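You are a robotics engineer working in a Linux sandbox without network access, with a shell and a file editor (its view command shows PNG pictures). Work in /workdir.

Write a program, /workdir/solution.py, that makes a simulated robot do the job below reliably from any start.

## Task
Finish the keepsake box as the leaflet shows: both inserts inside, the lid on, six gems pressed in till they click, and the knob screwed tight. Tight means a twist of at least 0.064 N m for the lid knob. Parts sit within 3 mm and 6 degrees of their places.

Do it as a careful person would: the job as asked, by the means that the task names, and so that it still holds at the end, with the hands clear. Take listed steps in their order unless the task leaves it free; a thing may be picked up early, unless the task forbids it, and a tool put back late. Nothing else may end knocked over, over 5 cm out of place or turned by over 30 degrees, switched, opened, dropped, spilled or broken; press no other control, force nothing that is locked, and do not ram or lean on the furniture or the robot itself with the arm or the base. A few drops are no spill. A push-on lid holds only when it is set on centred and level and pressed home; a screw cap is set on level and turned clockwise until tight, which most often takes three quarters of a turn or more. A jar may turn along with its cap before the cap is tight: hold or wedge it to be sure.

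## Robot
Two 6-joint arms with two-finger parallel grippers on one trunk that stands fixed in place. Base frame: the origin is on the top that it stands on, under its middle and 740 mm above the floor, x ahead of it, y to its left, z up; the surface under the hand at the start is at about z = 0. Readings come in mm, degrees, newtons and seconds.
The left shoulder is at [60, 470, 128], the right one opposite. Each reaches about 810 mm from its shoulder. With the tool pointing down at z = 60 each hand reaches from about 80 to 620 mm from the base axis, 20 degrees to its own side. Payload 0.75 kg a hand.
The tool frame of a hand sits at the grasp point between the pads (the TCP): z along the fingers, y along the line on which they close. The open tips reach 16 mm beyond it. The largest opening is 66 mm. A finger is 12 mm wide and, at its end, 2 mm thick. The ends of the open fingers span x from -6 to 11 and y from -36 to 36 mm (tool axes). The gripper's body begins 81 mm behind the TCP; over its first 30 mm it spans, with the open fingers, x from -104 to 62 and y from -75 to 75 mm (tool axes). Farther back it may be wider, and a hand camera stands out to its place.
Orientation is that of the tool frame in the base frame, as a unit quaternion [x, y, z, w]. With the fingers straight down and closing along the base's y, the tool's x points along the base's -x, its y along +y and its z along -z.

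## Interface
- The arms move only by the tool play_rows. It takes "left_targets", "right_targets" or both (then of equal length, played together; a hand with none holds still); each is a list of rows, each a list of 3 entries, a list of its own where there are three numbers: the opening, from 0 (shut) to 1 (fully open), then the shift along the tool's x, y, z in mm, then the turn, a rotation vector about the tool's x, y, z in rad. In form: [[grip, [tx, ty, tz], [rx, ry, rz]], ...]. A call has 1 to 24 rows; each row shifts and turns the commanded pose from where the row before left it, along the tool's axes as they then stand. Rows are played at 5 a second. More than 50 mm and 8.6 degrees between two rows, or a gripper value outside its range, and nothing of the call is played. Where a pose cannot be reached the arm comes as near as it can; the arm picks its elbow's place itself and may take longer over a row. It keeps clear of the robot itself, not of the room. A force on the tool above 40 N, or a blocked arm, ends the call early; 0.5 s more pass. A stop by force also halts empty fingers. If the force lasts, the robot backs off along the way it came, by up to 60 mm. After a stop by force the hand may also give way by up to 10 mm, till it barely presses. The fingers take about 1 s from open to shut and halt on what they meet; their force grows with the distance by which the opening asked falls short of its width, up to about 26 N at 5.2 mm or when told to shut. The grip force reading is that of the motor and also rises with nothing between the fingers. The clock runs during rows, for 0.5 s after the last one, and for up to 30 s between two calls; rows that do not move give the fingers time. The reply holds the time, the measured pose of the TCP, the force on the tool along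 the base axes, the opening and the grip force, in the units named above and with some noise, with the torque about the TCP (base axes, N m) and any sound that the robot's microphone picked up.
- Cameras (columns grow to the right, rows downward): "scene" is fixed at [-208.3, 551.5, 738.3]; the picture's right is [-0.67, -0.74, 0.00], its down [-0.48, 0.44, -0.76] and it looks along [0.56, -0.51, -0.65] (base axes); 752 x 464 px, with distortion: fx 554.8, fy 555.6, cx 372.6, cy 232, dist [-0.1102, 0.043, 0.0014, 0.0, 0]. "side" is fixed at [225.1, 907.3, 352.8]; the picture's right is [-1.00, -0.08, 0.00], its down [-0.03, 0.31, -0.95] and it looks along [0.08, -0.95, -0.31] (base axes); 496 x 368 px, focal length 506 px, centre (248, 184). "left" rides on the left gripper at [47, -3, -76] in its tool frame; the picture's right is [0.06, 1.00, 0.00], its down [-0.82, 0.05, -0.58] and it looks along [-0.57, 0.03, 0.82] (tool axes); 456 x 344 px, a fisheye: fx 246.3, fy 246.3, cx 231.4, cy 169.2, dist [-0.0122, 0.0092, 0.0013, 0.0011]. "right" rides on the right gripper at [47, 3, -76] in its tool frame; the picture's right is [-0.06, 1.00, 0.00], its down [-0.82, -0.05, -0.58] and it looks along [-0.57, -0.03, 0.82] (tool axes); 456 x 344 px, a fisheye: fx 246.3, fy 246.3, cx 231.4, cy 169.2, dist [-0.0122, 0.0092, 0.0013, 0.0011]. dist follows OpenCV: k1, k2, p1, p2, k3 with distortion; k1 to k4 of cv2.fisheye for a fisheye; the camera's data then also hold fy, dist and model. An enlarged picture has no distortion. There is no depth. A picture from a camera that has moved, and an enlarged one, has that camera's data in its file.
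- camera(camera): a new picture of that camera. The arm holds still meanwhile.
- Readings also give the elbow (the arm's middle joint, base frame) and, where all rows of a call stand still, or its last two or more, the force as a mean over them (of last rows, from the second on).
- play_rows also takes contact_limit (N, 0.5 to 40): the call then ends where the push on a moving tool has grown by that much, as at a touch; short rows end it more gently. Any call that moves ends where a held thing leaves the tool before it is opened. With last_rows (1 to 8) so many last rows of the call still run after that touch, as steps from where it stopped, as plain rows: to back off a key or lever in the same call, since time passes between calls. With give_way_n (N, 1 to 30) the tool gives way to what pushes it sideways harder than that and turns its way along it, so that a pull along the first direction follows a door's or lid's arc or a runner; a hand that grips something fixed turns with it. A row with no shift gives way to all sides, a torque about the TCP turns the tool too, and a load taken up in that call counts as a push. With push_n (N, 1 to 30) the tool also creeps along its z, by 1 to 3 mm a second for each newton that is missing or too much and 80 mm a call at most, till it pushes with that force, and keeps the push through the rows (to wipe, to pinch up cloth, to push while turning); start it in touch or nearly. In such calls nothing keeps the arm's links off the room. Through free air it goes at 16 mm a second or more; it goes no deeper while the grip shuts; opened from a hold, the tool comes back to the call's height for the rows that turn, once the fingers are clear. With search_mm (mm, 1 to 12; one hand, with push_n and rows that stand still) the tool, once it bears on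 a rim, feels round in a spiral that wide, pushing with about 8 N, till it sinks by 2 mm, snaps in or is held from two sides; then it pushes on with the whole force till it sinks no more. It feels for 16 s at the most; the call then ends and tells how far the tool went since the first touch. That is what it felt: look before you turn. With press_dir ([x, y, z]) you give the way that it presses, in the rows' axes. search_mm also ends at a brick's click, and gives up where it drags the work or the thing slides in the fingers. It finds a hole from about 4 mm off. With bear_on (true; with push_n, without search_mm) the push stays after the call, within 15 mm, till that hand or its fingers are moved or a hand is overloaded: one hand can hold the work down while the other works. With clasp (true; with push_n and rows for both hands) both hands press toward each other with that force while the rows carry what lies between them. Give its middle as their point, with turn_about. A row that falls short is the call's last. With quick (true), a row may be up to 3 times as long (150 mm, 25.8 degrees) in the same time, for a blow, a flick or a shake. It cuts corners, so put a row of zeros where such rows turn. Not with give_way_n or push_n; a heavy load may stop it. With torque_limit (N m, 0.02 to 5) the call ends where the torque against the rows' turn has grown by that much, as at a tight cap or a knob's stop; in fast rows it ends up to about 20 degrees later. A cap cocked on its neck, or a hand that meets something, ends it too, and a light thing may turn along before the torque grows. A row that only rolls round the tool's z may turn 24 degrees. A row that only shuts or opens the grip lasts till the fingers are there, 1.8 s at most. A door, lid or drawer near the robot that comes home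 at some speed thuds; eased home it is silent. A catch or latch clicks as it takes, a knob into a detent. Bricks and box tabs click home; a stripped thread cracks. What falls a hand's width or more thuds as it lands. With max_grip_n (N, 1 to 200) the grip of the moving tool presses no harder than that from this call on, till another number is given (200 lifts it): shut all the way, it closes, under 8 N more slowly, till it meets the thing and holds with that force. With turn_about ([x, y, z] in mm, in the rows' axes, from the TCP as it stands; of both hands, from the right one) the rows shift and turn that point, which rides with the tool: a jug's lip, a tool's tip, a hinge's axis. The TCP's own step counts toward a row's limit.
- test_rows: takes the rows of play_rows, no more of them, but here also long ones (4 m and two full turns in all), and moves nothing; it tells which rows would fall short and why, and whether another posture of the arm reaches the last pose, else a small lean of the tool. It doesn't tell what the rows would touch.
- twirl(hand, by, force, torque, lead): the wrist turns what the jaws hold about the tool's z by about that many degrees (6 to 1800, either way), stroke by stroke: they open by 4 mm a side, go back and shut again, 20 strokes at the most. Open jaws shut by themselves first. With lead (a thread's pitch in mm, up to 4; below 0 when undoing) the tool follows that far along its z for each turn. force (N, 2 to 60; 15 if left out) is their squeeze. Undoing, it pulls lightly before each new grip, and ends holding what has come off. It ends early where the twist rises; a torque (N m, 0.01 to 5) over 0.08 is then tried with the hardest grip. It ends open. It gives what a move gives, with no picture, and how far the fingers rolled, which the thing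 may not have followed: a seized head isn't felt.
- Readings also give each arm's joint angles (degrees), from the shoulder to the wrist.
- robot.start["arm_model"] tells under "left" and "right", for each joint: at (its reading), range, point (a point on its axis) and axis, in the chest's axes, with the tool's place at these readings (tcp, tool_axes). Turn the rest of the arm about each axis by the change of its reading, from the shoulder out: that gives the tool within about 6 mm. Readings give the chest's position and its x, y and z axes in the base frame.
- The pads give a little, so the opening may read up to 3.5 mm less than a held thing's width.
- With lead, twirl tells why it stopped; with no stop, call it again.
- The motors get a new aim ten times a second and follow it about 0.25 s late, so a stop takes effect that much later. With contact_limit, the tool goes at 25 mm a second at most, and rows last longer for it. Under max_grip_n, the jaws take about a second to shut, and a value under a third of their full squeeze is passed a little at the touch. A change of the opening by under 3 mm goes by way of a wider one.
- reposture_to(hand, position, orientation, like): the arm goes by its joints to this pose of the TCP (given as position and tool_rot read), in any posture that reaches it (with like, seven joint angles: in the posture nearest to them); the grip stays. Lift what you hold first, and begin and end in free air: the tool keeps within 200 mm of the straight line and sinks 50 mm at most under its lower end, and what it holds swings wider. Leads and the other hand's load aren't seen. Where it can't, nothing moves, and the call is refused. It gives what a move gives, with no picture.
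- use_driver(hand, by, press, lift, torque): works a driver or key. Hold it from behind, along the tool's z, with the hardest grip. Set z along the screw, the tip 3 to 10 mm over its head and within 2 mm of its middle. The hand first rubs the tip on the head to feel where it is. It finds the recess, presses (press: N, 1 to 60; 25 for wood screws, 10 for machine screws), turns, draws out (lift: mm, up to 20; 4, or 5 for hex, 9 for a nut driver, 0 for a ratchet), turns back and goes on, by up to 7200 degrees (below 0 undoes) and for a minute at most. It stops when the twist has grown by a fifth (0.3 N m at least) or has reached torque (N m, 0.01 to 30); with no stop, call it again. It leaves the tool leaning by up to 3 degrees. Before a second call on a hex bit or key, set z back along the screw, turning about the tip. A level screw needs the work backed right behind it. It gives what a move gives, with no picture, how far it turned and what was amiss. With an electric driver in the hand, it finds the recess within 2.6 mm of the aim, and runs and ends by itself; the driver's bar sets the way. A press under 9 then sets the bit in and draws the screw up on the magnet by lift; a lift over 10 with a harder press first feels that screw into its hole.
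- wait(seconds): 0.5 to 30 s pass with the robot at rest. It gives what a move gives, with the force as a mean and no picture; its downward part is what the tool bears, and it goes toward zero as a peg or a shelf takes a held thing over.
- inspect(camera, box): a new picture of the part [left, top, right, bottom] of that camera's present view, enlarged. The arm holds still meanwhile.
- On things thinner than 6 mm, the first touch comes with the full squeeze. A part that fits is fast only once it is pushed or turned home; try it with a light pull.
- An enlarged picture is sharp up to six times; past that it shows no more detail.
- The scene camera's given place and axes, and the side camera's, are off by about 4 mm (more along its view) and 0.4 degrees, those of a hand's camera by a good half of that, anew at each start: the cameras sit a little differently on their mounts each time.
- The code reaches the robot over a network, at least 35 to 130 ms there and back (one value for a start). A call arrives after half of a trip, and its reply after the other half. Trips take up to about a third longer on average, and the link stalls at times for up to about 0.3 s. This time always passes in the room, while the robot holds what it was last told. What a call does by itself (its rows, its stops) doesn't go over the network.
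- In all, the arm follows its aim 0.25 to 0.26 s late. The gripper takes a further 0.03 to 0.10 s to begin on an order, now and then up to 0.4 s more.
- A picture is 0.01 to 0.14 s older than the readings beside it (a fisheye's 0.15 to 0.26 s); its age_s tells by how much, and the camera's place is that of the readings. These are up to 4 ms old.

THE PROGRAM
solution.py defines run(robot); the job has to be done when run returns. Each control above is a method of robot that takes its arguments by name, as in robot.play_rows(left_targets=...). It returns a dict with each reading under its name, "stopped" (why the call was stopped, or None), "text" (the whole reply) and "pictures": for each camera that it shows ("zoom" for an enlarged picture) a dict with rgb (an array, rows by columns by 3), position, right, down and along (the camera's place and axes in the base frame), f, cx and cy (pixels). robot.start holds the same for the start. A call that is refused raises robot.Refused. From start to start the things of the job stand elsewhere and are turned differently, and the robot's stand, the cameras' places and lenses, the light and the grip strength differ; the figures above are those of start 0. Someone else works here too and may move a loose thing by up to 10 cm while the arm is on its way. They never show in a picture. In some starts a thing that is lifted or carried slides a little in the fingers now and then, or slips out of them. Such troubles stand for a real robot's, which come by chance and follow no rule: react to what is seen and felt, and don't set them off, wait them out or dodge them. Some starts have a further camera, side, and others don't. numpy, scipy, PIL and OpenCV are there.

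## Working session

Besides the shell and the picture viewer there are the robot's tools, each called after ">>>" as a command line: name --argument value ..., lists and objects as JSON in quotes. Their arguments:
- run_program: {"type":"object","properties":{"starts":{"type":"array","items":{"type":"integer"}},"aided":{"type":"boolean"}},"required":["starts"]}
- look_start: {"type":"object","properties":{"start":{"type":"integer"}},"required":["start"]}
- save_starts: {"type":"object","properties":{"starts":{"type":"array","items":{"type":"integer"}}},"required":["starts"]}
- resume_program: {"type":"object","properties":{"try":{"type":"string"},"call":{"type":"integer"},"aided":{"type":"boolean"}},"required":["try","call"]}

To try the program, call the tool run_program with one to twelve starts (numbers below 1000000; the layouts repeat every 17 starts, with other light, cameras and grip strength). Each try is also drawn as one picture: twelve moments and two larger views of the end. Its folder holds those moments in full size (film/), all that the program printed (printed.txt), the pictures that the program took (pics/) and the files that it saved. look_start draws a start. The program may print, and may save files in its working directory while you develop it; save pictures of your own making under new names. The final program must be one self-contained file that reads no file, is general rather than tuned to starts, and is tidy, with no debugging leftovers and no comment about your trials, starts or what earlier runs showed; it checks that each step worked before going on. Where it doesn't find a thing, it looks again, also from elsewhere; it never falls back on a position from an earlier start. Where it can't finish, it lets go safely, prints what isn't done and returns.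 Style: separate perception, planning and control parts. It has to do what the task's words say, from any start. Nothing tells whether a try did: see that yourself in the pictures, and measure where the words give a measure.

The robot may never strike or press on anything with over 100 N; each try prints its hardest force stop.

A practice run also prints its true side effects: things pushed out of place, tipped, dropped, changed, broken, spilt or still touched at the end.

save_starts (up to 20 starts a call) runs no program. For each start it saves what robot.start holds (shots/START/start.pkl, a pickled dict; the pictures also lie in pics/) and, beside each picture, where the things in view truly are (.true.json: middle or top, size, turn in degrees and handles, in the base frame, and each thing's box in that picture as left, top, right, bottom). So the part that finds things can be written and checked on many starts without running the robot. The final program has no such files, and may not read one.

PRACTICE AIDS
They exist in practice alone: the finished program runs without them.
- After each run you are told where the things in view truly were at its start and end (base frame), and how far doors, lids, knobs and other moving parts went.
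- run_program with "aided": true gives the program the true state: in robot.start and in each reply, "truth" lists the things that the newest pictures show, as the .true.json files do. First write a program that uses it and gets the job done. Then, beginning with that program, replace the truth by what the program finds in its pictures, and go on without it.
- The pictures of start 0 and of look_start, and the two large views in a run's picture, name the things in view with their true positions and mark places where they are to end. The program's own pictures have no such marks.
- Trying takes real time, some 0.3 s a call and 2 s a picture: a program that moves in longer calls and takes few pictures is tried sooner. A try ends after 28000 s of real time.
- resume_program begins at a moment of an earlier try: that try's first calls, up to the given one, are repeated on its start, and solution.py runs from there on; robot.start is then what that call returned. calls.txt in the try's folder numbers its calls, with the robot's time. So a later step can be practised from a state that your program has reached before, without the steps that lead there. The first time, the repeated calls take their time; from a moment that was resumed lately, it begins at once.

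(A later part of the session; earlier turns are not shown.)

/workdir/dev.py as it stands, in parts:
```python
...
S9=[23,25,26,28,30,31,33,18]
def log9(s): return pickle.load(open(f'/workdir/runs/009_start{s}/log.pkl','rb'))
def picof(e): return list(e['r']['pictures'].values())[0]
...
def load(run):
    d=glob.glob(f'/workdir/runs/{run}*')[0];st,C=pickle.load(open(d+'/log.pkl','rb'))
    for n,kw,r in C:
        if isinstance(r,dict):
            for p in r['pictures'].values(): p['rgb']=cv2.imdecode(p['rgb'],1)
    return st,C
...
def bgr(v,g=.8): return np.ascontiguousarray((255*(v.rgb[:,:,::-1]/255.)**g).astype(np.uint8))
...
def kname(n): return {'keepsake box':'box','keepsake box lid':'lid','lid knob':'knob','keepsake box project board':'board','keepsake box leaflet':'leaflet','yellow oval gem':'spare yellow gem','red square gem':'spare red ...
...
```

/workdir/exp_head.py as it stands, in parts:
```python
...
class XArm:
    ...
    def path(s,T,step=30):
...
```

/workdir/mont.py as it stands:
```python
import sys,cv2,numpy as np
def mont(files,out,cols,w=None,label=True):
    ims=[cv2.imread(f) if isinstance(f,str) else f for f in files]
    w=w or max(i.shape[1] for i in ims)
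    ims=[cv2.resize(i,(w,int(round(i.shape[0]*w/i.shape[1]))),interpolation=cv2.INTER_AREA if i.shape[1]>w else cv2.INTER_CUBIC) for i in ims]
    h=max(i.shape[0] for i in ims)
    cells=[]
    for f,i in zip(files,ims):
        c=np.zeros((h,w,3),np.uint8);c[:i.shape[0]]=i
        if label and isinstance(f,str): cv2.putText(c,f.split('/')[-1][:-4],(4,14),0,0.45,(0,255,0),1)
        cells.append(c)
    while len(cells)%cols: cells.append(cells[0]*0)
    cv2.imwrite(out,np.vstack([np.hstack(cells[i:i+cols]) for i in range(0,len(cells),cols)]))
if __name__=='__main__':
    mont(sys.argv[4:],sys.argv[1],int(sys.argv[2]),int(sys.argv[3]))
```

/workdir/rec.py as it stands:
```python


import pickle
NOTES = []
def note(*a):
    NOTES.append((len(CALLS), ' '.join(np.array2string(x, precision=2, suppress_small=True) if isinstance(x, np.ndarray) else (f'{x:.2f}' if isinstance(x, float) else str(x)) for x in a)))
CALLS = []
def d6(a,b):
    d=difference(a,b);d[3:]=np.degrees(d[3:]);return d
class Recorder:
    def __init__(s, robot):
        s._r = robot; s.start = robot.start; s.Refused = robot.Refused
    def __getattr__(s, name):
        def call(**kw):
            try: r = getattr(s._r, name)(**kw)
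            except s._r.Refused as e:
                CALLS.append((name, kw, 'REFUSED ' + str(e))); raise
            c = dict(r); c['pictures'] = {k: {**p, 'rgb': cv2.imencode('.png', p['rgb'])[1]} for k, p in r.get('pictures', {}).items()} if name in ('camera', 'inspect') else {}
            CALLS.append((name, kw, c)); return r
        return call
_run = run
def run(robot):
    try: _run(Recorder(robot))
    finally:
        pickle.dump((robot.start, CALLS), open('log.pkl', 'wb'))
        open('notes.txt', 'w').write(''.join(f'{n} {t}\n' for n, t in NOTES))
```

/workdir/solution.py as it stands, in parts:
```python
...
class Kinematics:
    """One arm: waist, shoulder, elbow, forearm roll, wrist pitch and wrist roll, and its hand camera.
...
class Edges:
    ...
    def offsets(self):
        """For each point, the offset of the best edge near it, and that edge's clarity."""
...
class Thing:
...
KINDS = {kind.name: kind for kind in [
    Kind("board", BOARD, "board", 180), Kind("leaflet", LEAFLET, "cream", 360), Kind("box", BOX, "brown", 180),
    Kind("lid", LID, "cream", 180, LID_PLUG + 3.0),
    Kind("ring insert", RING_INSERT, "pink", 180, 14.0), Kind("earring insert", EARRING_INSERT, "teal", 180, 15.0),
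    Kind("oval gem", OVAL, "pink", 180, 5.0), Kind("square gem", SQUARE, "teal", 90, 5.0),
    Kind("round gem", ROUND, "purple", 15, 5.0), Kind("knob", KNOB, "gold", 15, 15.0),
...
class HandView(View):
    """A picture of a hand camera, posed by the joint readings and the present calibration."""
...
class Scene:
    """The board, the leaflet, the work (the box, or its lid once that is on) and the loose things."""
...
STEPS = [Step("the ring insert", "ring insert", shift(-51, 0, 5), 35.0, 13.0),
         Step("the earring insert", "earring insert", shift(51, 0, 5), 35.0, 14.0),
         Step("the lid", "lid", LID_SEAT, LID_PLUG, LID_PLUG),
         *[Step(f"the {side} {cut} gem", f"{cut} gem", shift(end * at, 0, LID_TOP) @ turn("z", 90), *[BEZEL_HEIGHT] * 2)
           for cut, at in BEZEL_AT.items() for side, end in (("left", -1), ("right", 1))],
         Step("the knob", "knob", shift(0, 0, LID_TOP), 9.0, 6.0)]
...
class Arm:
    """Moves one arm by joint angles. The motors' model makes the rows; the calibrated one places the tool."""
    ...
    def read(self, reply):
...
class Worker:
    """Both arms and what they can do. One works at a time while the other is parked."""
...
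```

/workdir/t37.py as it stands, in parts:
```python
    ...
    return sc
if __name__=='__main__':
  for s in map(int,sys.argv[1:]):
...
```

```bash
cd /workdir; for d in runs/018*; do echo "== $d $(stat -c '%y' $d/solution.py | cut -c12-19) $(stat -c '%y' $d/film | cut -c12-19)"; grep -E "seated|SETBACK" $d/notes.txt | grep -v "in sight" | cut -c1-120 | head -12; done | sed 's/  */ /g' | head -150
```

```text
== runs/018_start51 23:40:16 23:50:41
55 seated work 0.80 0.62 320 [-1.68 1.32 1.89 0.08 0.08 0.1 ]
55 seated work 0.57 0.51 413 [-2.72 0.08 3.09 -0.09 0.48 -0.26]
55 seated ring insert 0.54 0.45 144 [ 2.04 -3.23 2.13 -0.32 0.17 -0.31]
55 SETBACK the ring insert the ring insert isn't in its seat
85 seated work 0.77 0.72 319 [ 0.42 -1.58 1.95 -0.04 0.09 0.5 ]
85 seated work 0.77 0.62 380 [ 1.76 -3.47 1.01 -0.05 -0.22 0.2 ]
85 seated ring insert 0.54 0.51 188 [ 1.18 -0.94 1.36 -0.19 -0.25 -0.1 ]
116 seated work 0.51 0.46 317 [-0.35 -2.2 0.32 -0.42 -0.01 -0.11]
116 seated work 0.58 0.50 387 [ 1.39 0.57 2.86 0.5 -0.4 -0.03]
116 seated earring insert 0.40 0.33 308 [ 0.85 2.67 0.96 0.1 -1.57 0.44]
151 seated work 0.00 0.00 0 [0. 0. 0. 0. 0. 0.]
151 SETBACK the lid the box isn't where it was
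== runs/018_start52 23:41:16 23:51:12
54 seated work 0.88 0.71 316 [-1.16 1.2 0.78 0.06 -0.14 -0.17]
54 seated work 0.86 0.83 412 [ 0.47 1.5 0.89 0.4 -0.34 0.09]
54 seated ring insert 0.48 0.41 120 [-1.98 0.75 3.54 0.31 0.07 0.53]
96 seated work 0.74 0.70 382 [ 3.19 -3.91 1.32 0.54 -0.05 -0.5 ]
96 seated work 0.67 0.58 424 [ 3.71 -4.53 1.86 0.32 -0.23 -0.94]
96 seated earring insert 0.76 0.66 280 [ 0.66 0.31 0.45 0.2 0.42 -0.02]
134 seated work 0.00 0.00 0 [0. 0. 0. 0. 0. 0.]
134 SETBACK the lid the box isn't where it was
== runs/018_start54 23:40:43 23:51:59
61 seated work 0.84 0.79 329 [ 3.41 1.31 -0.34 0.2 -0.13 -0.68]
61 seated work 0.82 0.61 386 [ 4.12 -1.41 -0.54 0.07 -0.4 -1.19]
61 seated ring insert 0.52 0.43 164 [ 1.49 -2.71 3.96 0.58 -0.3 0.52]
61 SETBACK the ring insert the ring insert isn't in its seat
90 seated work 0.81 0.78 285 [ 0.16 0.5 -0.62 0.12 0.05 0.49]
90 seated work 0.82 0.62 375 [-0.1 -2.8 -0.83 0.09 -0.31 -0.02]
90 seated ring insert 0.60 0.57 127 [-2.23 -0.42 4.69 -1.45 0.35 -0.65]
127 seated work 0.64 0.60 322 [-0.41 -0.19 1.15 0.4 0.12 0.23]
127 seated work 0.79 0.46 380 [ 2.25 0.29 0.18 0.37 -0.09 0.01]
127 seated earring insert 0.67 0.59 220 [ 0.69 0.3 0.73 -0.44 0.01 -0.31]
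164 seated work 0.00 0.00 0 [0. 0. 0. 0. 0. 0.]
164 SETBACK the lid the box isn't where it was
== runs/018_start55 23:40:48 23:48:57
53 seated work 0.79 0.64 322 [-0.67 0.68 1.88 -0.07 -0.04 0.4 ]
53 seated work 0.61 0.59 403 [-2.18 0.03 2.79 -0.21 0.21 0.36]
53 seated ring insert 0.50 0.42 146 [ 1.06 -3.65 2.19 1.09 0.29 -0.26]
53 SETBACK the ring insert the ring insert isn't in its seat
83 seated work 0.71 0.68 321 [ 0.42 -0.26 1.63 0.09 0.12 0.62]
83 seated work 0.81 0.64 386 [ 1.43 -3.46 0.24 0.29 -0.14 0.38]
83 seated ring insert 0.62 0.58 149 [-1.16 -3.12 3.61 0.21 -0.4 0. ]
85 SETBACK the ring insert the ring insert isn't where it was
113 seated work 0.69 0.66 324 [-1.15 0.14 2.02 0.14 0.08 0.29]
113 seated work 0.82 0.66 386 [ 0.47 -2.2 0.62 0.39 -0.28 0.09]
113 seated ring insert 0.60 0.56 150 [-1.16 -2.92 3.56 -0.2 -0.03 -0.28]
115 SETBACK the ring insert the ring insert isn't where it was
== runs/018_start57 23:40:17 23:49:48
52 seated work 0.89 0.74 316 [-1.22 0.98 1.33 -0.02 -0.03 0.22]
52 seated work 0.65 0.62 442 [-2.59 0.03 3.06 -0.16 0.68 -0.51]
52 seated ring insert 0.59 0.49 129 [ 1.24 -1.66 3.6 -0.51 -0. 0.28]
83 seated work 0.82 0.78 323 [-0.62 -1.45 2.27 0.02 -0.02 0.09]
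83 seated work 0.73 0.57 422 [-1.42 -1.03 2.2 0.26 0.29 0.2 ]
83 seated earring insert 0.67 0.62 204 [-0.94 -0.79 0.66 0.1 -0.84 0.14]
122 seated work 0.00 0.00 0 [0. 0. 0. 0. 0. 0.]
122 SETBACK the lid the box isn't where it was
== runs/018_start58 23:40:18 23:51:54
60 seated work 0.67 0.64 410 [-2.15 -1.92 0.04 0.37 -0.14 0.21]
60 seated work 0.57 0.54 422 [-4.28 1.66 1.61 0.36 0.35 -0.18]
60 seated ring insert 0.38 0.35 173 [ 1.01 -0.21 2.71 -0.19 0.72 0.02]
97 seated work 0.47 0.45 345 [ 0.76 1.76 1.46 0.23 0.04 -0.29]
97 seated work 0.48 0.09 358 [ 2.34 2.94 3.52 0.24 -0.11 0.07]
97 seated earring insert 0.44 0.33 263 [-0.65 -3.55 -0.32 -0.69 -1.44 -1.05]
97 SETBACK the earring insert the earring insert isn't in its seat
127 seated work 0.47 0.34 310 [ 0.49 -1.52 1.57 0.08 0.02 -1.24]
127 seated work 0.47 0.08 359 [ 1.79 0.98 3.59 0.38 -0.08 -0.85]
127 seated earring insert 0.35 0.30 277 [-0.82 2.09 1.75 -0.29 -0.79 -0.93]
145 SETBACK the lid the box isn't where it was
179 seated work 0.00 0.00 0 [0. 0. 0. 0. 0. 0.]
== runs/018_start59 23:40:49 23:51:29
62 seated work 0.79 0.68 322 [-1.6 -0.71 -0.04 0.55 0.16 0.24]
62 seated work 0.82 0.77 402 [0.52 4.29 0.84 0.15 0.03 0.68]
62 seated ring insert 0.44 0.38 119 [ 1.49 0.21 1.31 -0.04 0.38 -0.08]
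102 seated work 0.65 0.60 321 [-1.05 1.41 1.45 -0. 0.16 -0.19]
102 seated work 0.81 0.46 374 [ 0.63 3.58 0.02 -0.03 0.27 0.12]
102 seated earring insert 0.74 0.72 236 [0.21 1.14 1.06 0.49 0.24 0.04]
136 seated work 0.00 0.00 0 [0. 0. 0. 0. 0. 0.]
136 SETBACK the lid the box isn't where it was
163 seated work 0.05 0.01 113 [ 1.8 0.71 0.07 -0.01 0.02 -0.07]
163 SETBACK the lid the box isn't where it was
236 seated work 0.04 0.00 111 [ 2.12 0.67 -0. -0.01 0.02 0.03]
236 SETBACK the lid the box isn't where it was
== runs/018_start60 23:41:24 23:52:10
63 seated work 0.74 0.45 316 [-0.24 -1.84 0.3 0.12 -0.04 0.04]
63 seated work 0.61 0.54 417 [-1.43 -0.27 2.71 0.17 -0.03 -0.31]
63 seated ring insert 0.56 0.44 126 [ 1.8 0.77 2.74 -0.48 0.17 0.73]
103 seated work 0.64 0.60 411 [-0.35 -1.55 1.23 0.13 -0.27 -0.04]
103 seated work 0.72 0.70 368 [ 1.95 -1.23 0.28 -0.01 -0.14 -0.28]
103 seated earring insert 0.73 0.51 292 [ 1.14 -0.15 -0.58 0.39 -3.17 -0.23]
146 seated work 0.00 0.00 0 [0. 0. 0. 0. 0. 0.]
146 SETBACK the lid the box isn't where it was
== runs/018_start62 23:40:51 23:51:02
60 seated work 0.92 0.82 351 [-1.22 2.04 1.67 -0.29 -0.1 0.23]
60 seated work 0.84 0.74 396 [ 1.12 1.86 -0.06 -0.04 -0.07 0.15]
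60 seated ring insert 0.51 0.46 116 [ 1.53 -0.68 0.65 -0.15 -0.1 0.13]
92 seated work 0.76 0.74 369 [-0.18 -0.46 0.71 0.07 0.05 -0.06]
92 seated work 0.78 0.67 410 [-0.84 0.92 2.75 0.4 0.43 -0.33]
92 seated earring insert 0.72 0.67 304 [-0.65 -0.25 0.76 -0.23 -0.45 -0.1 ]
133 seated work 0.00 0.00 0 [0. 0. 0. 0. 0. 0.]
133 SETBACK the lid the box isn't where it was
== runs/018_start64 23:41:23 23:53:35
61 seated work 0.74 0.59 321 [-0.71 1.28 1.54 -0.1 -0.09 0.31]
61 seated work 0.64 0.62 406 [-1.79 1.67 1.08 0.22 0.04 0.06]
61 seated ring insert 0.45 0.39 147 [ 1.61 -2.98 3.19 -0.13 -0.06 0.16]
61 SETBACK the ring insert the ring insert isn't in its seat
91 seated work 0.55 0.09 320 [-2.17 -0.05 -1.36 -0.04 0.02 0.8 ]
91 seated work 0.55 0.18 384 [-0.48 -5.19 0.15 0.14 -0.09 0.93]
91 seated ring insert 0.17 0.00 146 [-1.26 0.11 3.25 0.18 -0.71 0.05]
94 SETBACK the ring insert what was taken for the ring insert is something else
122 seated work 0.73 0.71 315 [ 1.14 0.36 0.16 0.01 0.16 -0.02]
122 seated work 0.72 0.60 397 [ 3.1 -2.21 0.28 0.34 -0.14 -0.22]
122 seated ring insert 0.48 0.42 148 [-1.26 -0.91 3.27 0.13 -0. 0.03]
160 seated work 0.60 0.57 310 [-3.13 -2.07 1.95 0.15 -0.06 -0.1 ]
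== runs/018_start65 23:40:12 23:49:33
54 seated work 0.76 0.47 414 [-1.56 1.58 1.6 0.03 -0.2 0.26]
54 seated work 0.79 0.76 368 [ 1.56 1.24 3.2 0.14 -0.23 0.84]
54 seated ring insert 0.45 0.39 146 [ 1.76 -1.19 0.95 0.18 -0.43 0.02]
85 seated work 0.81 0.76 379 [-1.15 -1.19 0.95 0.43 0.05 -0.03]
85 seated work 0.77 0.64 407 [ 0.36 -0.79 0.68 0.71 0.18 -0.48]
85 seated earring insert 0.78 0.69 287 [ 0.54 -0.24 0.73 0.16 -0.9 0.02]
121 seated work 0.00 0.00 0 [0. 0. 0. 0. 0. 0.]
121 SETBACK the lid the box isn't where it was
== runs/018_start67 23:41:19 23:50:34
55 seated work 0.86 0.70 316 [-0.69 0.53 1.99 0.03 -0.13 0.14]
55 seated work 0.59 0.54 431 [-0.68 -0.88 3.4 0.16 0.09 -0.27]
55 seated ring insert 0.46 0.32 161 [ 1.02 -1.74 3.87 0.83 -0.26 -0.06]
87 seated work 0.87 0.84 314 [ 1.49 -1.72 2.39 0.42 0.14 -0.02]
87 seated work 0.79 0.33 384 [ 2.47 -0.53 0.6 0.36 0.05 0.27]
87 seated earring insert 0.72 0.67 276 [-0.1 1.15 1.61 0.19 -0.07 -0.11]
122 seated work 0.00 0.00 0 [0. 0. 0. 0. 0. 0.]
122 SETBACK the lid the box isn't where it was
```

```bash
cd /workdir; cat > replay.py <<'E'
# replay.py RUNDIR : replays a run's own solution.py on its logged replies and saves per-look state to state.pkl
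import sys,pickle,cv2,numpy as np,os,copy
def replay(d):
    st,C=pickle.load(open(d+'/log.pkl','rb'));G={};src=open(d+'/solution.py').read()
    exec(compile(src,'sol','exec'),G);S={};W=[];n=[0]
    class End(BaseException): pass
    class R:
        start=st;Refused=type('Refused',(Exception,),{})
        def __getattr__(s,name):
            def call(**kw):
                if n[0]>=len(C): raise End
                nm,k,r=C[n[0]];n[0]+=1
                if nm!=name: print('diverged at',n[0]);raise End
                if isinstance(r,str): raise R.Refused(r)
                r=dict(r);r['pictures']={k:{**p,'rgb':cv2.imdecode(p['rgb'],1)} for k,p in r['pictures'].items()};return r
            return call
    look=G['Arm'].look;init=G['Worker'].__init__
    def init2(s,r): init(s,r);W.append(s)
    def look2(s,*a,**k):
        v=look(s,*a,**k);sc=W[0].scene
        S[n[0]]=dict(side=s.side,q=s.q.copy(),width=s.width,offsets=s.model.offsets.copy(),mount=s.model.mount.copy(),by=sys._getframe(1).f_code.co_name,
          work=sc.work and (sc.work.kind.name,sc.work.place.copy()),board=sc.board and sc.board.place.copy(),leaflet=sc.leaflet and sc.leaflet.place.copy(),fitted=[x.label for x in sc.fitted],
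          loose=[(t.kind.name,t.place.copy()) for t in sc.loose],load=s.load and (s.load.part.kind.name,s.load.hold.copy()))
        return v
    G['Arm'].look=look2;G['Worker'].__init__=init2;G['print']=lambda *a:None
    try: G['_run'](R())
    except End: pass
    pickle.dump(S,open(d+'/state.pkl','wb'));print(d,n[0],len(C))
if __name__=='__main__':
    for d in sys.argv[1:]: replay(d)
E
cat >> rec.py <<'E'
STATE, WORKERS = {}, []
_look, _init = Arm.look, Worker.__init__
def init2(s, r): _init(s, r); WORKERS.append(s)
def look2(s, *a, **k):
    import sys
    v = _look(s, *a, **k); sc = WORKERS[-1].scene
    STATE[len(CALLS)] = dict(side=s.side,q=s.q.copy(),width=s.width,offsets=s.model.offsets.copy(),mount=s.model.mount.copy(),by=sys._getframe(1).f_code.co_name,
          work=sc.work and (sc.work.kind.name,sc.work.place.copy()),board=sc.board and sc.board.place.copy(),leaflet=sc.leaflet and sc.leaflet.place.copy(),fitted=[x.label for x in sc.fitted],
          loose=[(t.kind.name,t.place.copy()) for t in sc.loose],load=s.load and (s.load.part.kind.name,s.load.hold.copy()))
    return v
Arm.look, Worker.__init__ = look2, init2
E
sed -i "s|        open('notes.txt', 'w')|        pickle.dump(STATE, open('state.pkl', 'wb'))\n        open('notes.txt', 'w')|" rec.py
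cat >> dev.py <<'E'
class Run:
    """logged run with per-look state: r.view(n), r.scene(n), r.truth(n), r.looks(by)"""
    def __init__(s,name):
        s.dir=sorted(glob.glob(f'/workdir/runs/{name}*'))[0];s.st,s.C=pickle.load(open(s.dir+'/log.pkl','rb'));s.S=pickle.load(open(s.dir+'/state.pkl','rb'));s.name=s.dir.split('/')[-1];s.M={}
    def looks(s,by): return [n for n,e in s.S.items() if e['by']==by]
    def view(s,n):
        e=s.S[n]
        if e['by']=='survey':
            later=[x for k,x in s.S.items() if k>n and x['side']==e['side'] and x['work']];c=later[0] if later else e
        else: c=e
        key=(e['side'],c['offsets'].tobytes())
        if key not in s.M: m=s.M[key]=Kinematics(s.st,e['side']);m.offsets,m.mount=c['offsets'],c['mount']
        p=list(s.C[n-1][2]['pictures'].values())[0]
        return HandView({**p,'rgb':cv2.imdecode(p['rgb'],1)},s.M[key],e['q'],e['width'])
    def scene(s,n):
        e=s.S[n];sc=Scene()
        if e['work']:
            sc.work=Thing(KINDS[e['work'][0]],e['work'][1].copy());sc.board=Thing(KINDS['board'],e['board']);sc.leaflet=Thing(KINDS['leaflet'],e['leaflet'])
        sc.fitted=[x for x in STEPS if x.label in e['fitted']];sc.loose=[Thing(KINDS[k],p.copy()) for k,p in e['loose']];return sc
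    def truth(s,n,name=None): return [t for t in s.C[n-1][2].get('truth',[]) if name is None or kname(t['name'])==name]
    def notes(s,a,b):
        for l in open(s.dir+'/notes.txt'):
            if a<=int(l.split()[0])<=b: print(' '.join(l.split())[:150])
    def show(s,ns,cols=4,w=340):
        ims=[]
        for n in ns:
            while n not in s.S: n+=1
            im=bgr(s.view(n));cv2.putText(im,str(n),(4,20),0,.7,(0,255,0),2);ims.append(im)
        mont(ims,'/workdir/v/a.png',cols,w)
def runs(prefix): return [Run(d.split('/')[-1]) for d in sorted(glob.glob(f'/workdir/runs/{prefix}*')) if os.path.exists(d+'/state.pkl')]
E
export OMP_NUM_THREADS=1 OPENBLAS_NUM_THREADS=1; time (ls -d runs/018* | xargs -P2 -n1 python3 replay.py)
```

```text
runs/018_start52 231 231
runs/018_start51 246 246
runs/018_start54 260 260
runs/018_start55 178 178
runs/018_start57 219 219
runs/018_start58 265 265
runs/018_start59 238 238
runs/018_start60 244 244
runs/018_start62 231 231
runs/018_start65 218 218
runs/018_start64 294 294
runs/018_start67 219 219
real	3m40.804s
user	6m27.317s
sys	0m11.091s
```

```bash
cd /workdir; cat > t41.py <<'E'
from dev import *
r=Run('018_start58');r.notes(60,145);print(r.looks('sits'))
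for n in r.looks('see_work')[2:4]+r.looks('sits')[2:6]: print(n,[(t['name'][:7],t['centre'],t['tilt'],t['yaw']) for t in r.truth(n) if 'earr' in t['name'] or t['name']=='keepsake box'])
r2=Run('018_start51');L=r2.looks('sits')
ims=[bgr(r.view(n),.6) for n in r.looks('see_work')[2:4]+r.looks('sits')[2:4]]+[bgr(r2.view(n),.6) for n in L[-4:]]
rm=os.system('rm -f v/a.png');mont(ims,'v/a.png',4,400)
E
python3 t41.py | grep -v found
```

```text
60 seated work 0.67 0.64 410 [-2.15 -1.92 0.04 0.37 -0.14 0.21]
60 seated work 0.57 0.54 422 [-4.28 1.66 1.61 0.36 0.35 -0.18]
60 seated ring insert 0.38 0.35 173 [ 1.01 -0.21 2.71 -0.19 0.72 0.02]
64 examine earring insert right [0.8] [8.81]
64 lies [ 190.44 -279.82 18.79] 8.81 41.74
64 PLAN the earring insert right 0 -12 True 1.92 [324.13 31.34 13. ] 0.00
66 fit earring insert 0.76 0.70 211 [ 0.05 0.9 0.33 -1.47 0.53 0.02]
69 poised 3 0.47 [-0.18 0.22 0.11]
70 fit earring insert 0.72 0.67 421 [-0.04 0.28 -0.16 0.62 -0.24 0.09]
70 poised 0 0.47 [-0.84 0.48 0.02]
72 lowered [ 1.1 1.57 0.12 -0.57 0.17 0.13]
73 gripped 44.80 46.00
75 fit earring insert 0.69 0.63 237 [-0.25 0.06 0.21 0.02 -0.53 0.02]
75 hold [ 1.62 -0.04 -0.64 0.05 -0.92 0.01] 44.80
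78 fit earring insert 0.83 0.80 261 [ 0.1 -0.1 -0.13 -0.19 -0.57 0.07]
78 hold [ 1.74 -0.13 -0.53 0.6 -0.74 -0.18] 44.80
78 fit box 0.53 0.29 218 [ 0.53 2.3 1.14 -0.15 -0.16 0.53]
82 poised 3 1.38 [ 0.01 -0.08 -0.03]
83 fit earring insert 0.79 0.77 239 [-0.17 0.37 0.28 0.84 0.57 0.04]
83 hold [ 1.32 0.04 -0.73 0.03 -1.58 -0.08] 44.80
83 fit box 0.54 0.24 378 [-1.86 1.09 3.06 0.24 -0.35 0.2 ]
84 poised 1 0.60 [0.06 0.1 0.22]
86 entry [ 0.92 0.41 0.15 0.49 -0.16 0.11]
90 down [ 0.31 1.17 1.67 -0.88 0.43 0.24]
97 seated work 0.47 0.45 345 [ 0.76 1.76 1.46 0.23 0.04 -0.29]
97 seated work 0.48 0.09 358 [ 2.34 2.94 3.52 0.24 -0.11 0.07]
97 seated earring insert 0.44 0.33 263 [-0.65 -3.55 -0.32 -0.69 -1.44 -1.05]
97 SETBACK the earring insert the earring insert isn't in its seat
121 work 0.54 0.43 [324.17 89.14 8.05] 90.89
127 seated work 0.47 0.34 310 [ 0.49 -1.52 1.57 0.08 0.02 -1.24]
127 seated work 0.47 0.08 359 [ 1.79 0.98 3.59 0.38 -0.08 -0.85]
127 seated earring insert 0.35 0.30 277 [-0.82 2.09 1.75 -0.29 -0.79 -0.93]
129 examine lid left [0.85] [0.81]
129 lies [358.82 369.14 18.38] 0.81 102.24
129 PLAN the lid left 180 0 True 0.34 [324.17 89.14 42. ] 0.00
132 fit lid 0.94 0.91 630 [ 1.19 -3.2 0.22 0.31 0.24 -0.05]
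134 poised 2 1.94 [-0.12 0.14 0.24]
135 fit lid 0.85 0.78 1277 [ 0.24 -0.33 0.12 -0.09 -0.03 -0.03]
138 poised 3 1.53 [0.13 0.42 0.34]
140 lowered [ 1.52 0.53 0.56 -0.1 -0.22 0.5 ]
141 gripped 57.20 58.00
143 fit lid 0.92 0.88 635 [ 2.02 -0.29 0.14 -0.46 -0.35 -0.28]
143 hold [-0.83 0.25 0.34 -0.06 -0.36 0.79] 57.20
145 fit lid 0.92 0.90 598 [ 0.08 0.03 0.01 0.03 -0.28 0.05]
145 hold [-0.81 0.33 0.33 -0.34 -0.34 0.73] 57.20
145 fit box 0.39 0.14 171 [ 1.16 -0.92 -0.05 0.28 0.03 -1.7 ]
145 SETBACK the lid the box isn't where it was
[58, 60, 95, 97, 125, 127, 177, 179, 204, 206, 233, 235, 261, 263]
78 [('earring', [277.0, 22.0, 82.0], 1, -91.0), ('keepsak', [319.0, 88.0, 28.0], 0, -90.0)]
83 [('earring', [321.0, 34.0, 67.0], 1, -90.0), ('keepsak', [319.0, 88.0, 28.0], 0, -90.0)]
95 [('earring', [318.0, 34.0, 41.0], 21, -90.0), ('keepsak', [320.0, 87.0, 28.0], 0, -90.0)]
97 [('earring', [318.0, 34.0, 41.0], 21, -90.0), ('keepsak', [320.0, 87.0, 28.0], 0, -90.0)]
125 [('earring', [318.0, 34.0, 41.0], 21, -90.0), ('keepsak', [320.0, 87.0, 28.0], 0, -90.0)]
127 [('earring', [318.0, 34.0, 41.0], 21, -90.0), ('keepsak', [320.0, 87.0, 28.0], 0, -90.0)]
```

View /workdir/v/a.png

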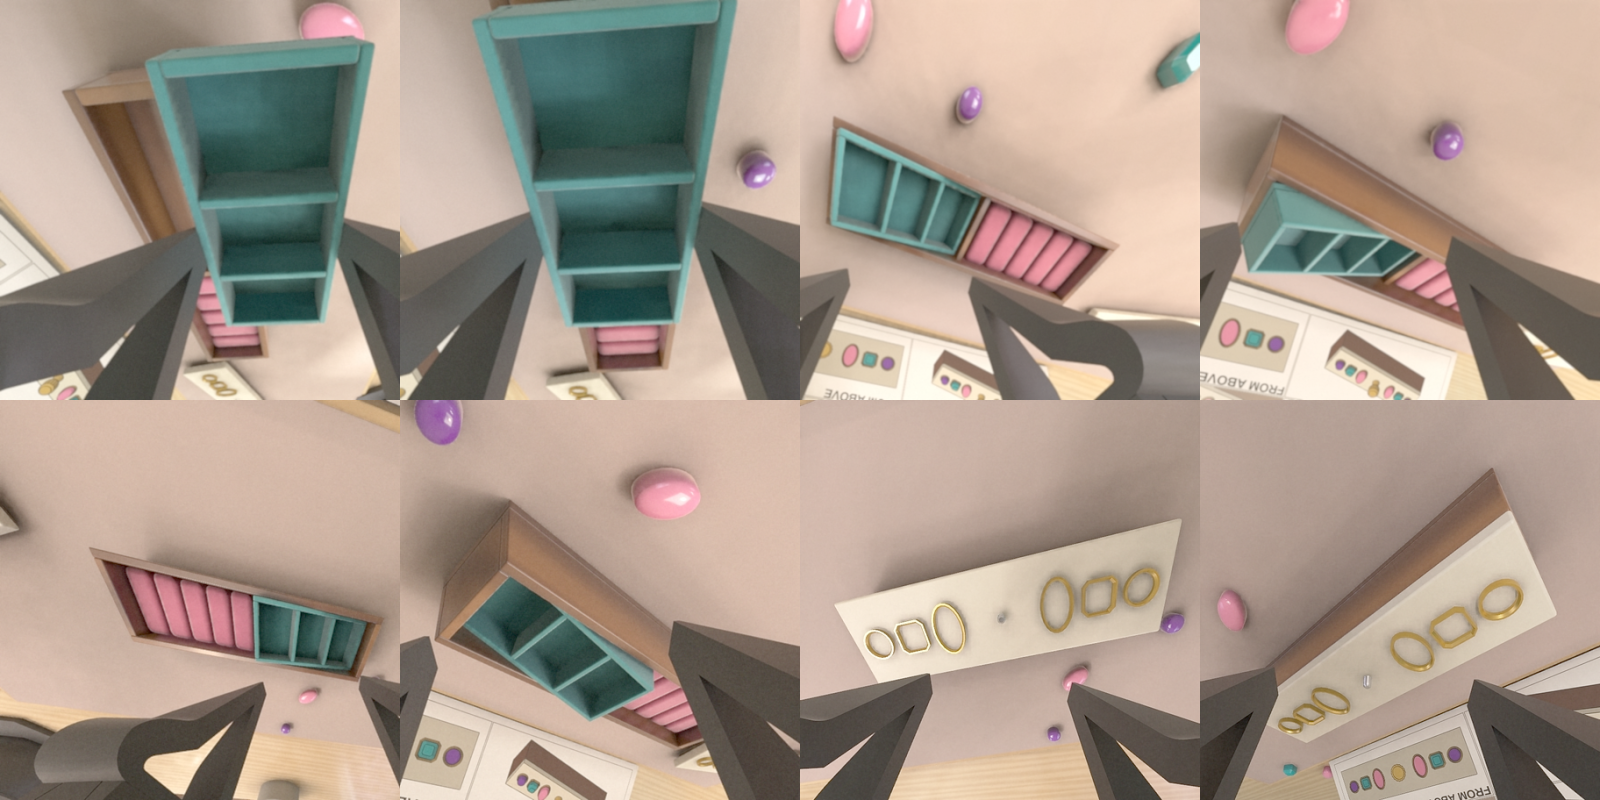

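```bash
cd /workdir; cat > t42.py <<'E'
from dev import *
for r in runs('018'):
    N=[l.split(None,1) for l in open(r.dir+'/notes.txt')]
    out=[]
    for n,t in N:
        if t.startswith(('entry','down','felt')): out.append(t[0]+'%s'%np.array(t.split('[')[1].split(']')[0].split(),float)[:3].round(1).tolist())
        if t.startswith('seated') and 'work' not in t or 'seated work 0.00' in t:
            out.append(' '.join('%s z%d t%d'%(x['name'][-6:],x['centre'][2],x['tilt']) for x in r.truth(int(n)) if ('insert' in x['name'] or x['name'].endswith('lid')) and abs(x['centre'][0]-r.truth(int(n),'box')[0]['centre'][0])<10 and abs(x['centre'][1]-r.truth(int(n),'box')[0]['centre'][1])<70)+'\n   ')
    print(r.name[-2:],' '.join(out).replace(', ',','))
E
python3 t42.py
```

```text
51 e[-0.6,0.4,-2.3] d[-0.8,1.0,-0.3] insert z26 t0
    insert z26 t0
    e[0.4,1.9,-2.6] d[0.8,2.8,3.1] insert z26 t0 insert z37 t15
    e[-0.4,-0.5,0.6] d[-0.5,-0.1,1.0] insert z26 t0 insert z25 t0 ox lid z54 t0
   
52 e[0.0,0.5,-1.8] d[-0.3,1.4,-0.1] insert z26 t0
    e[-0.4,-1.5,-1.1] d[-0.8,-1.1,1.1] insert z26 t0 insert z25 t0
    e[0.8,-0.4,-0.1] d[0.7,-0.7,-0.4] insert z26 t0 insert z25 t0 ox lid z54 t0
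   
54 e[1.9,-1.1,4.7] d[2.2,-2.1,15.5] f[5.2,-0.6,4.2] insert z26 t0
    insert z26 t0
    e[0.9,-0.4,-1.8] d[0.5,-1.0,0.3] insert z26 t0 insert z25 t0
    e[0.6,-1.0,1.9] d[0.9,-1.4,7.4] f[-1.6,1.8,1.7] insert z26 t0 insert z25 t0 ox lid z54 t0
   
55 e[0.2,-1.0,-0.0] d[-0.6,0.5,0.5] insert z26 t0
    insert z26 t0
    insert z26 t0
    insert z26 t0
    insert z26 t0
   
57 e[0.6,-0.8,0.3] d[-0.6,0.3,0.5] insert z26 t0
    e[1.0,0.8,0.1] d[-0.1,-0.6,-0.4] insert z26 t0 insert z25 t0
    e[0.5,-0.3,0.7] d[0.1,0.3,0.9] insert z26 t0 insert z25 t0 ox lid z54 t0
   
58 e[-0.6,-0.6,0.1] d[-1.2,1.2,0.2] insert z26 t0
    e[0.9,0.4,0.2] d[0.3,1.2,1.7] insert z26 t0 insert z41 t21
    insert z26 t0 insert z41 t21
    insert z26 t0 insert z41 t21
    insert z26 t0 insert z41 t21
    insert z26 t0 insert z41 t21
    insert z26 t0 insert z41 t21
   
59 e[0.0,0.2,-1.4] d[-0.3,1.0,0.5] insert z26 t0
    e[-0.6,0.4,-0.4] d[-0.4,0.4,1.9] insert z26 t0 insert z25 t0
    e[0.4,-0.7,0.6] d[-0.2,0.6,0.3] insert z26 t0 insert z25 t0 ox lid z54 t0
   
60 e[0.1,-0.9,-0.9] d[0.2,0.2,1.0] insert z26 t0
    e[0.4,-0.7,-0.3] d[0.3,-0.9,2.0] insert z26 t0 insert z25 t0
    e[1.4,-0.6,1.6] d[2.2,-1.5,7.6] f[-1.7,1.0,2.9] insert z26 t0 insert z25 t0 ox lid z54 t0
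   
62 e[-0.6,-0.7,-0.8] d[-0.7,-1.0,0.6] insert z26 t0
    e[0.2,0.1,-2.0] d[0.1,-0.2,1.4] insert z26 t0 insert z25 t0
    e[1.1,-1.6,1.6] d[-0.3,-2.7,4.7] f[-2.2,-3.2,1.3] insert z26 t0 insert z25 t0 ox lid z54 t0
   
64 e[-0.4,0.2,-2.2] d[-0.4,0.4,3.5] insert z26 t0
    insert z26 t0
    insert z26 t0
    e[-0.9,0.1,-1.4] d[-0.4,-0.5,-0.0] insert z26 t0 insert z25 t0
    e[1.2,0.0,1.0] d[1.4,-0.5,6.2] f[-5.3,1.1,0.8] insert z26 t0 insert z25 t0 ox lid z54 t0
   
65 e[-0.4,-0.7,-0.5] d[-1.5,0.8,-0.2] insert z26 t0
    e[-0.9,0.9,-1.9] d[-1.0,-0.1,3.0] insert z26 t0 insert z25 t0
    e[0.1,-1.0,0.7] d[0.0,-0.6,6.1] f[0.6,-1.8,0.5] insert z26 t0 insert z25 t0 ox lid z54 t0
   
67 e[-0.2,0.1,-1.1] d[-0.4,-0.1,1.4] insert z26 t0
    e[1.9,1.5,3.4] d[1.1,1.5,1.7] insert z26 t0 insert z25 t0
    e[0.1,-0.8,-2.2] d[0.2,-0.8,0.7] insert z26 t0 insert z25 t0 ox lid z54 t0
   
```

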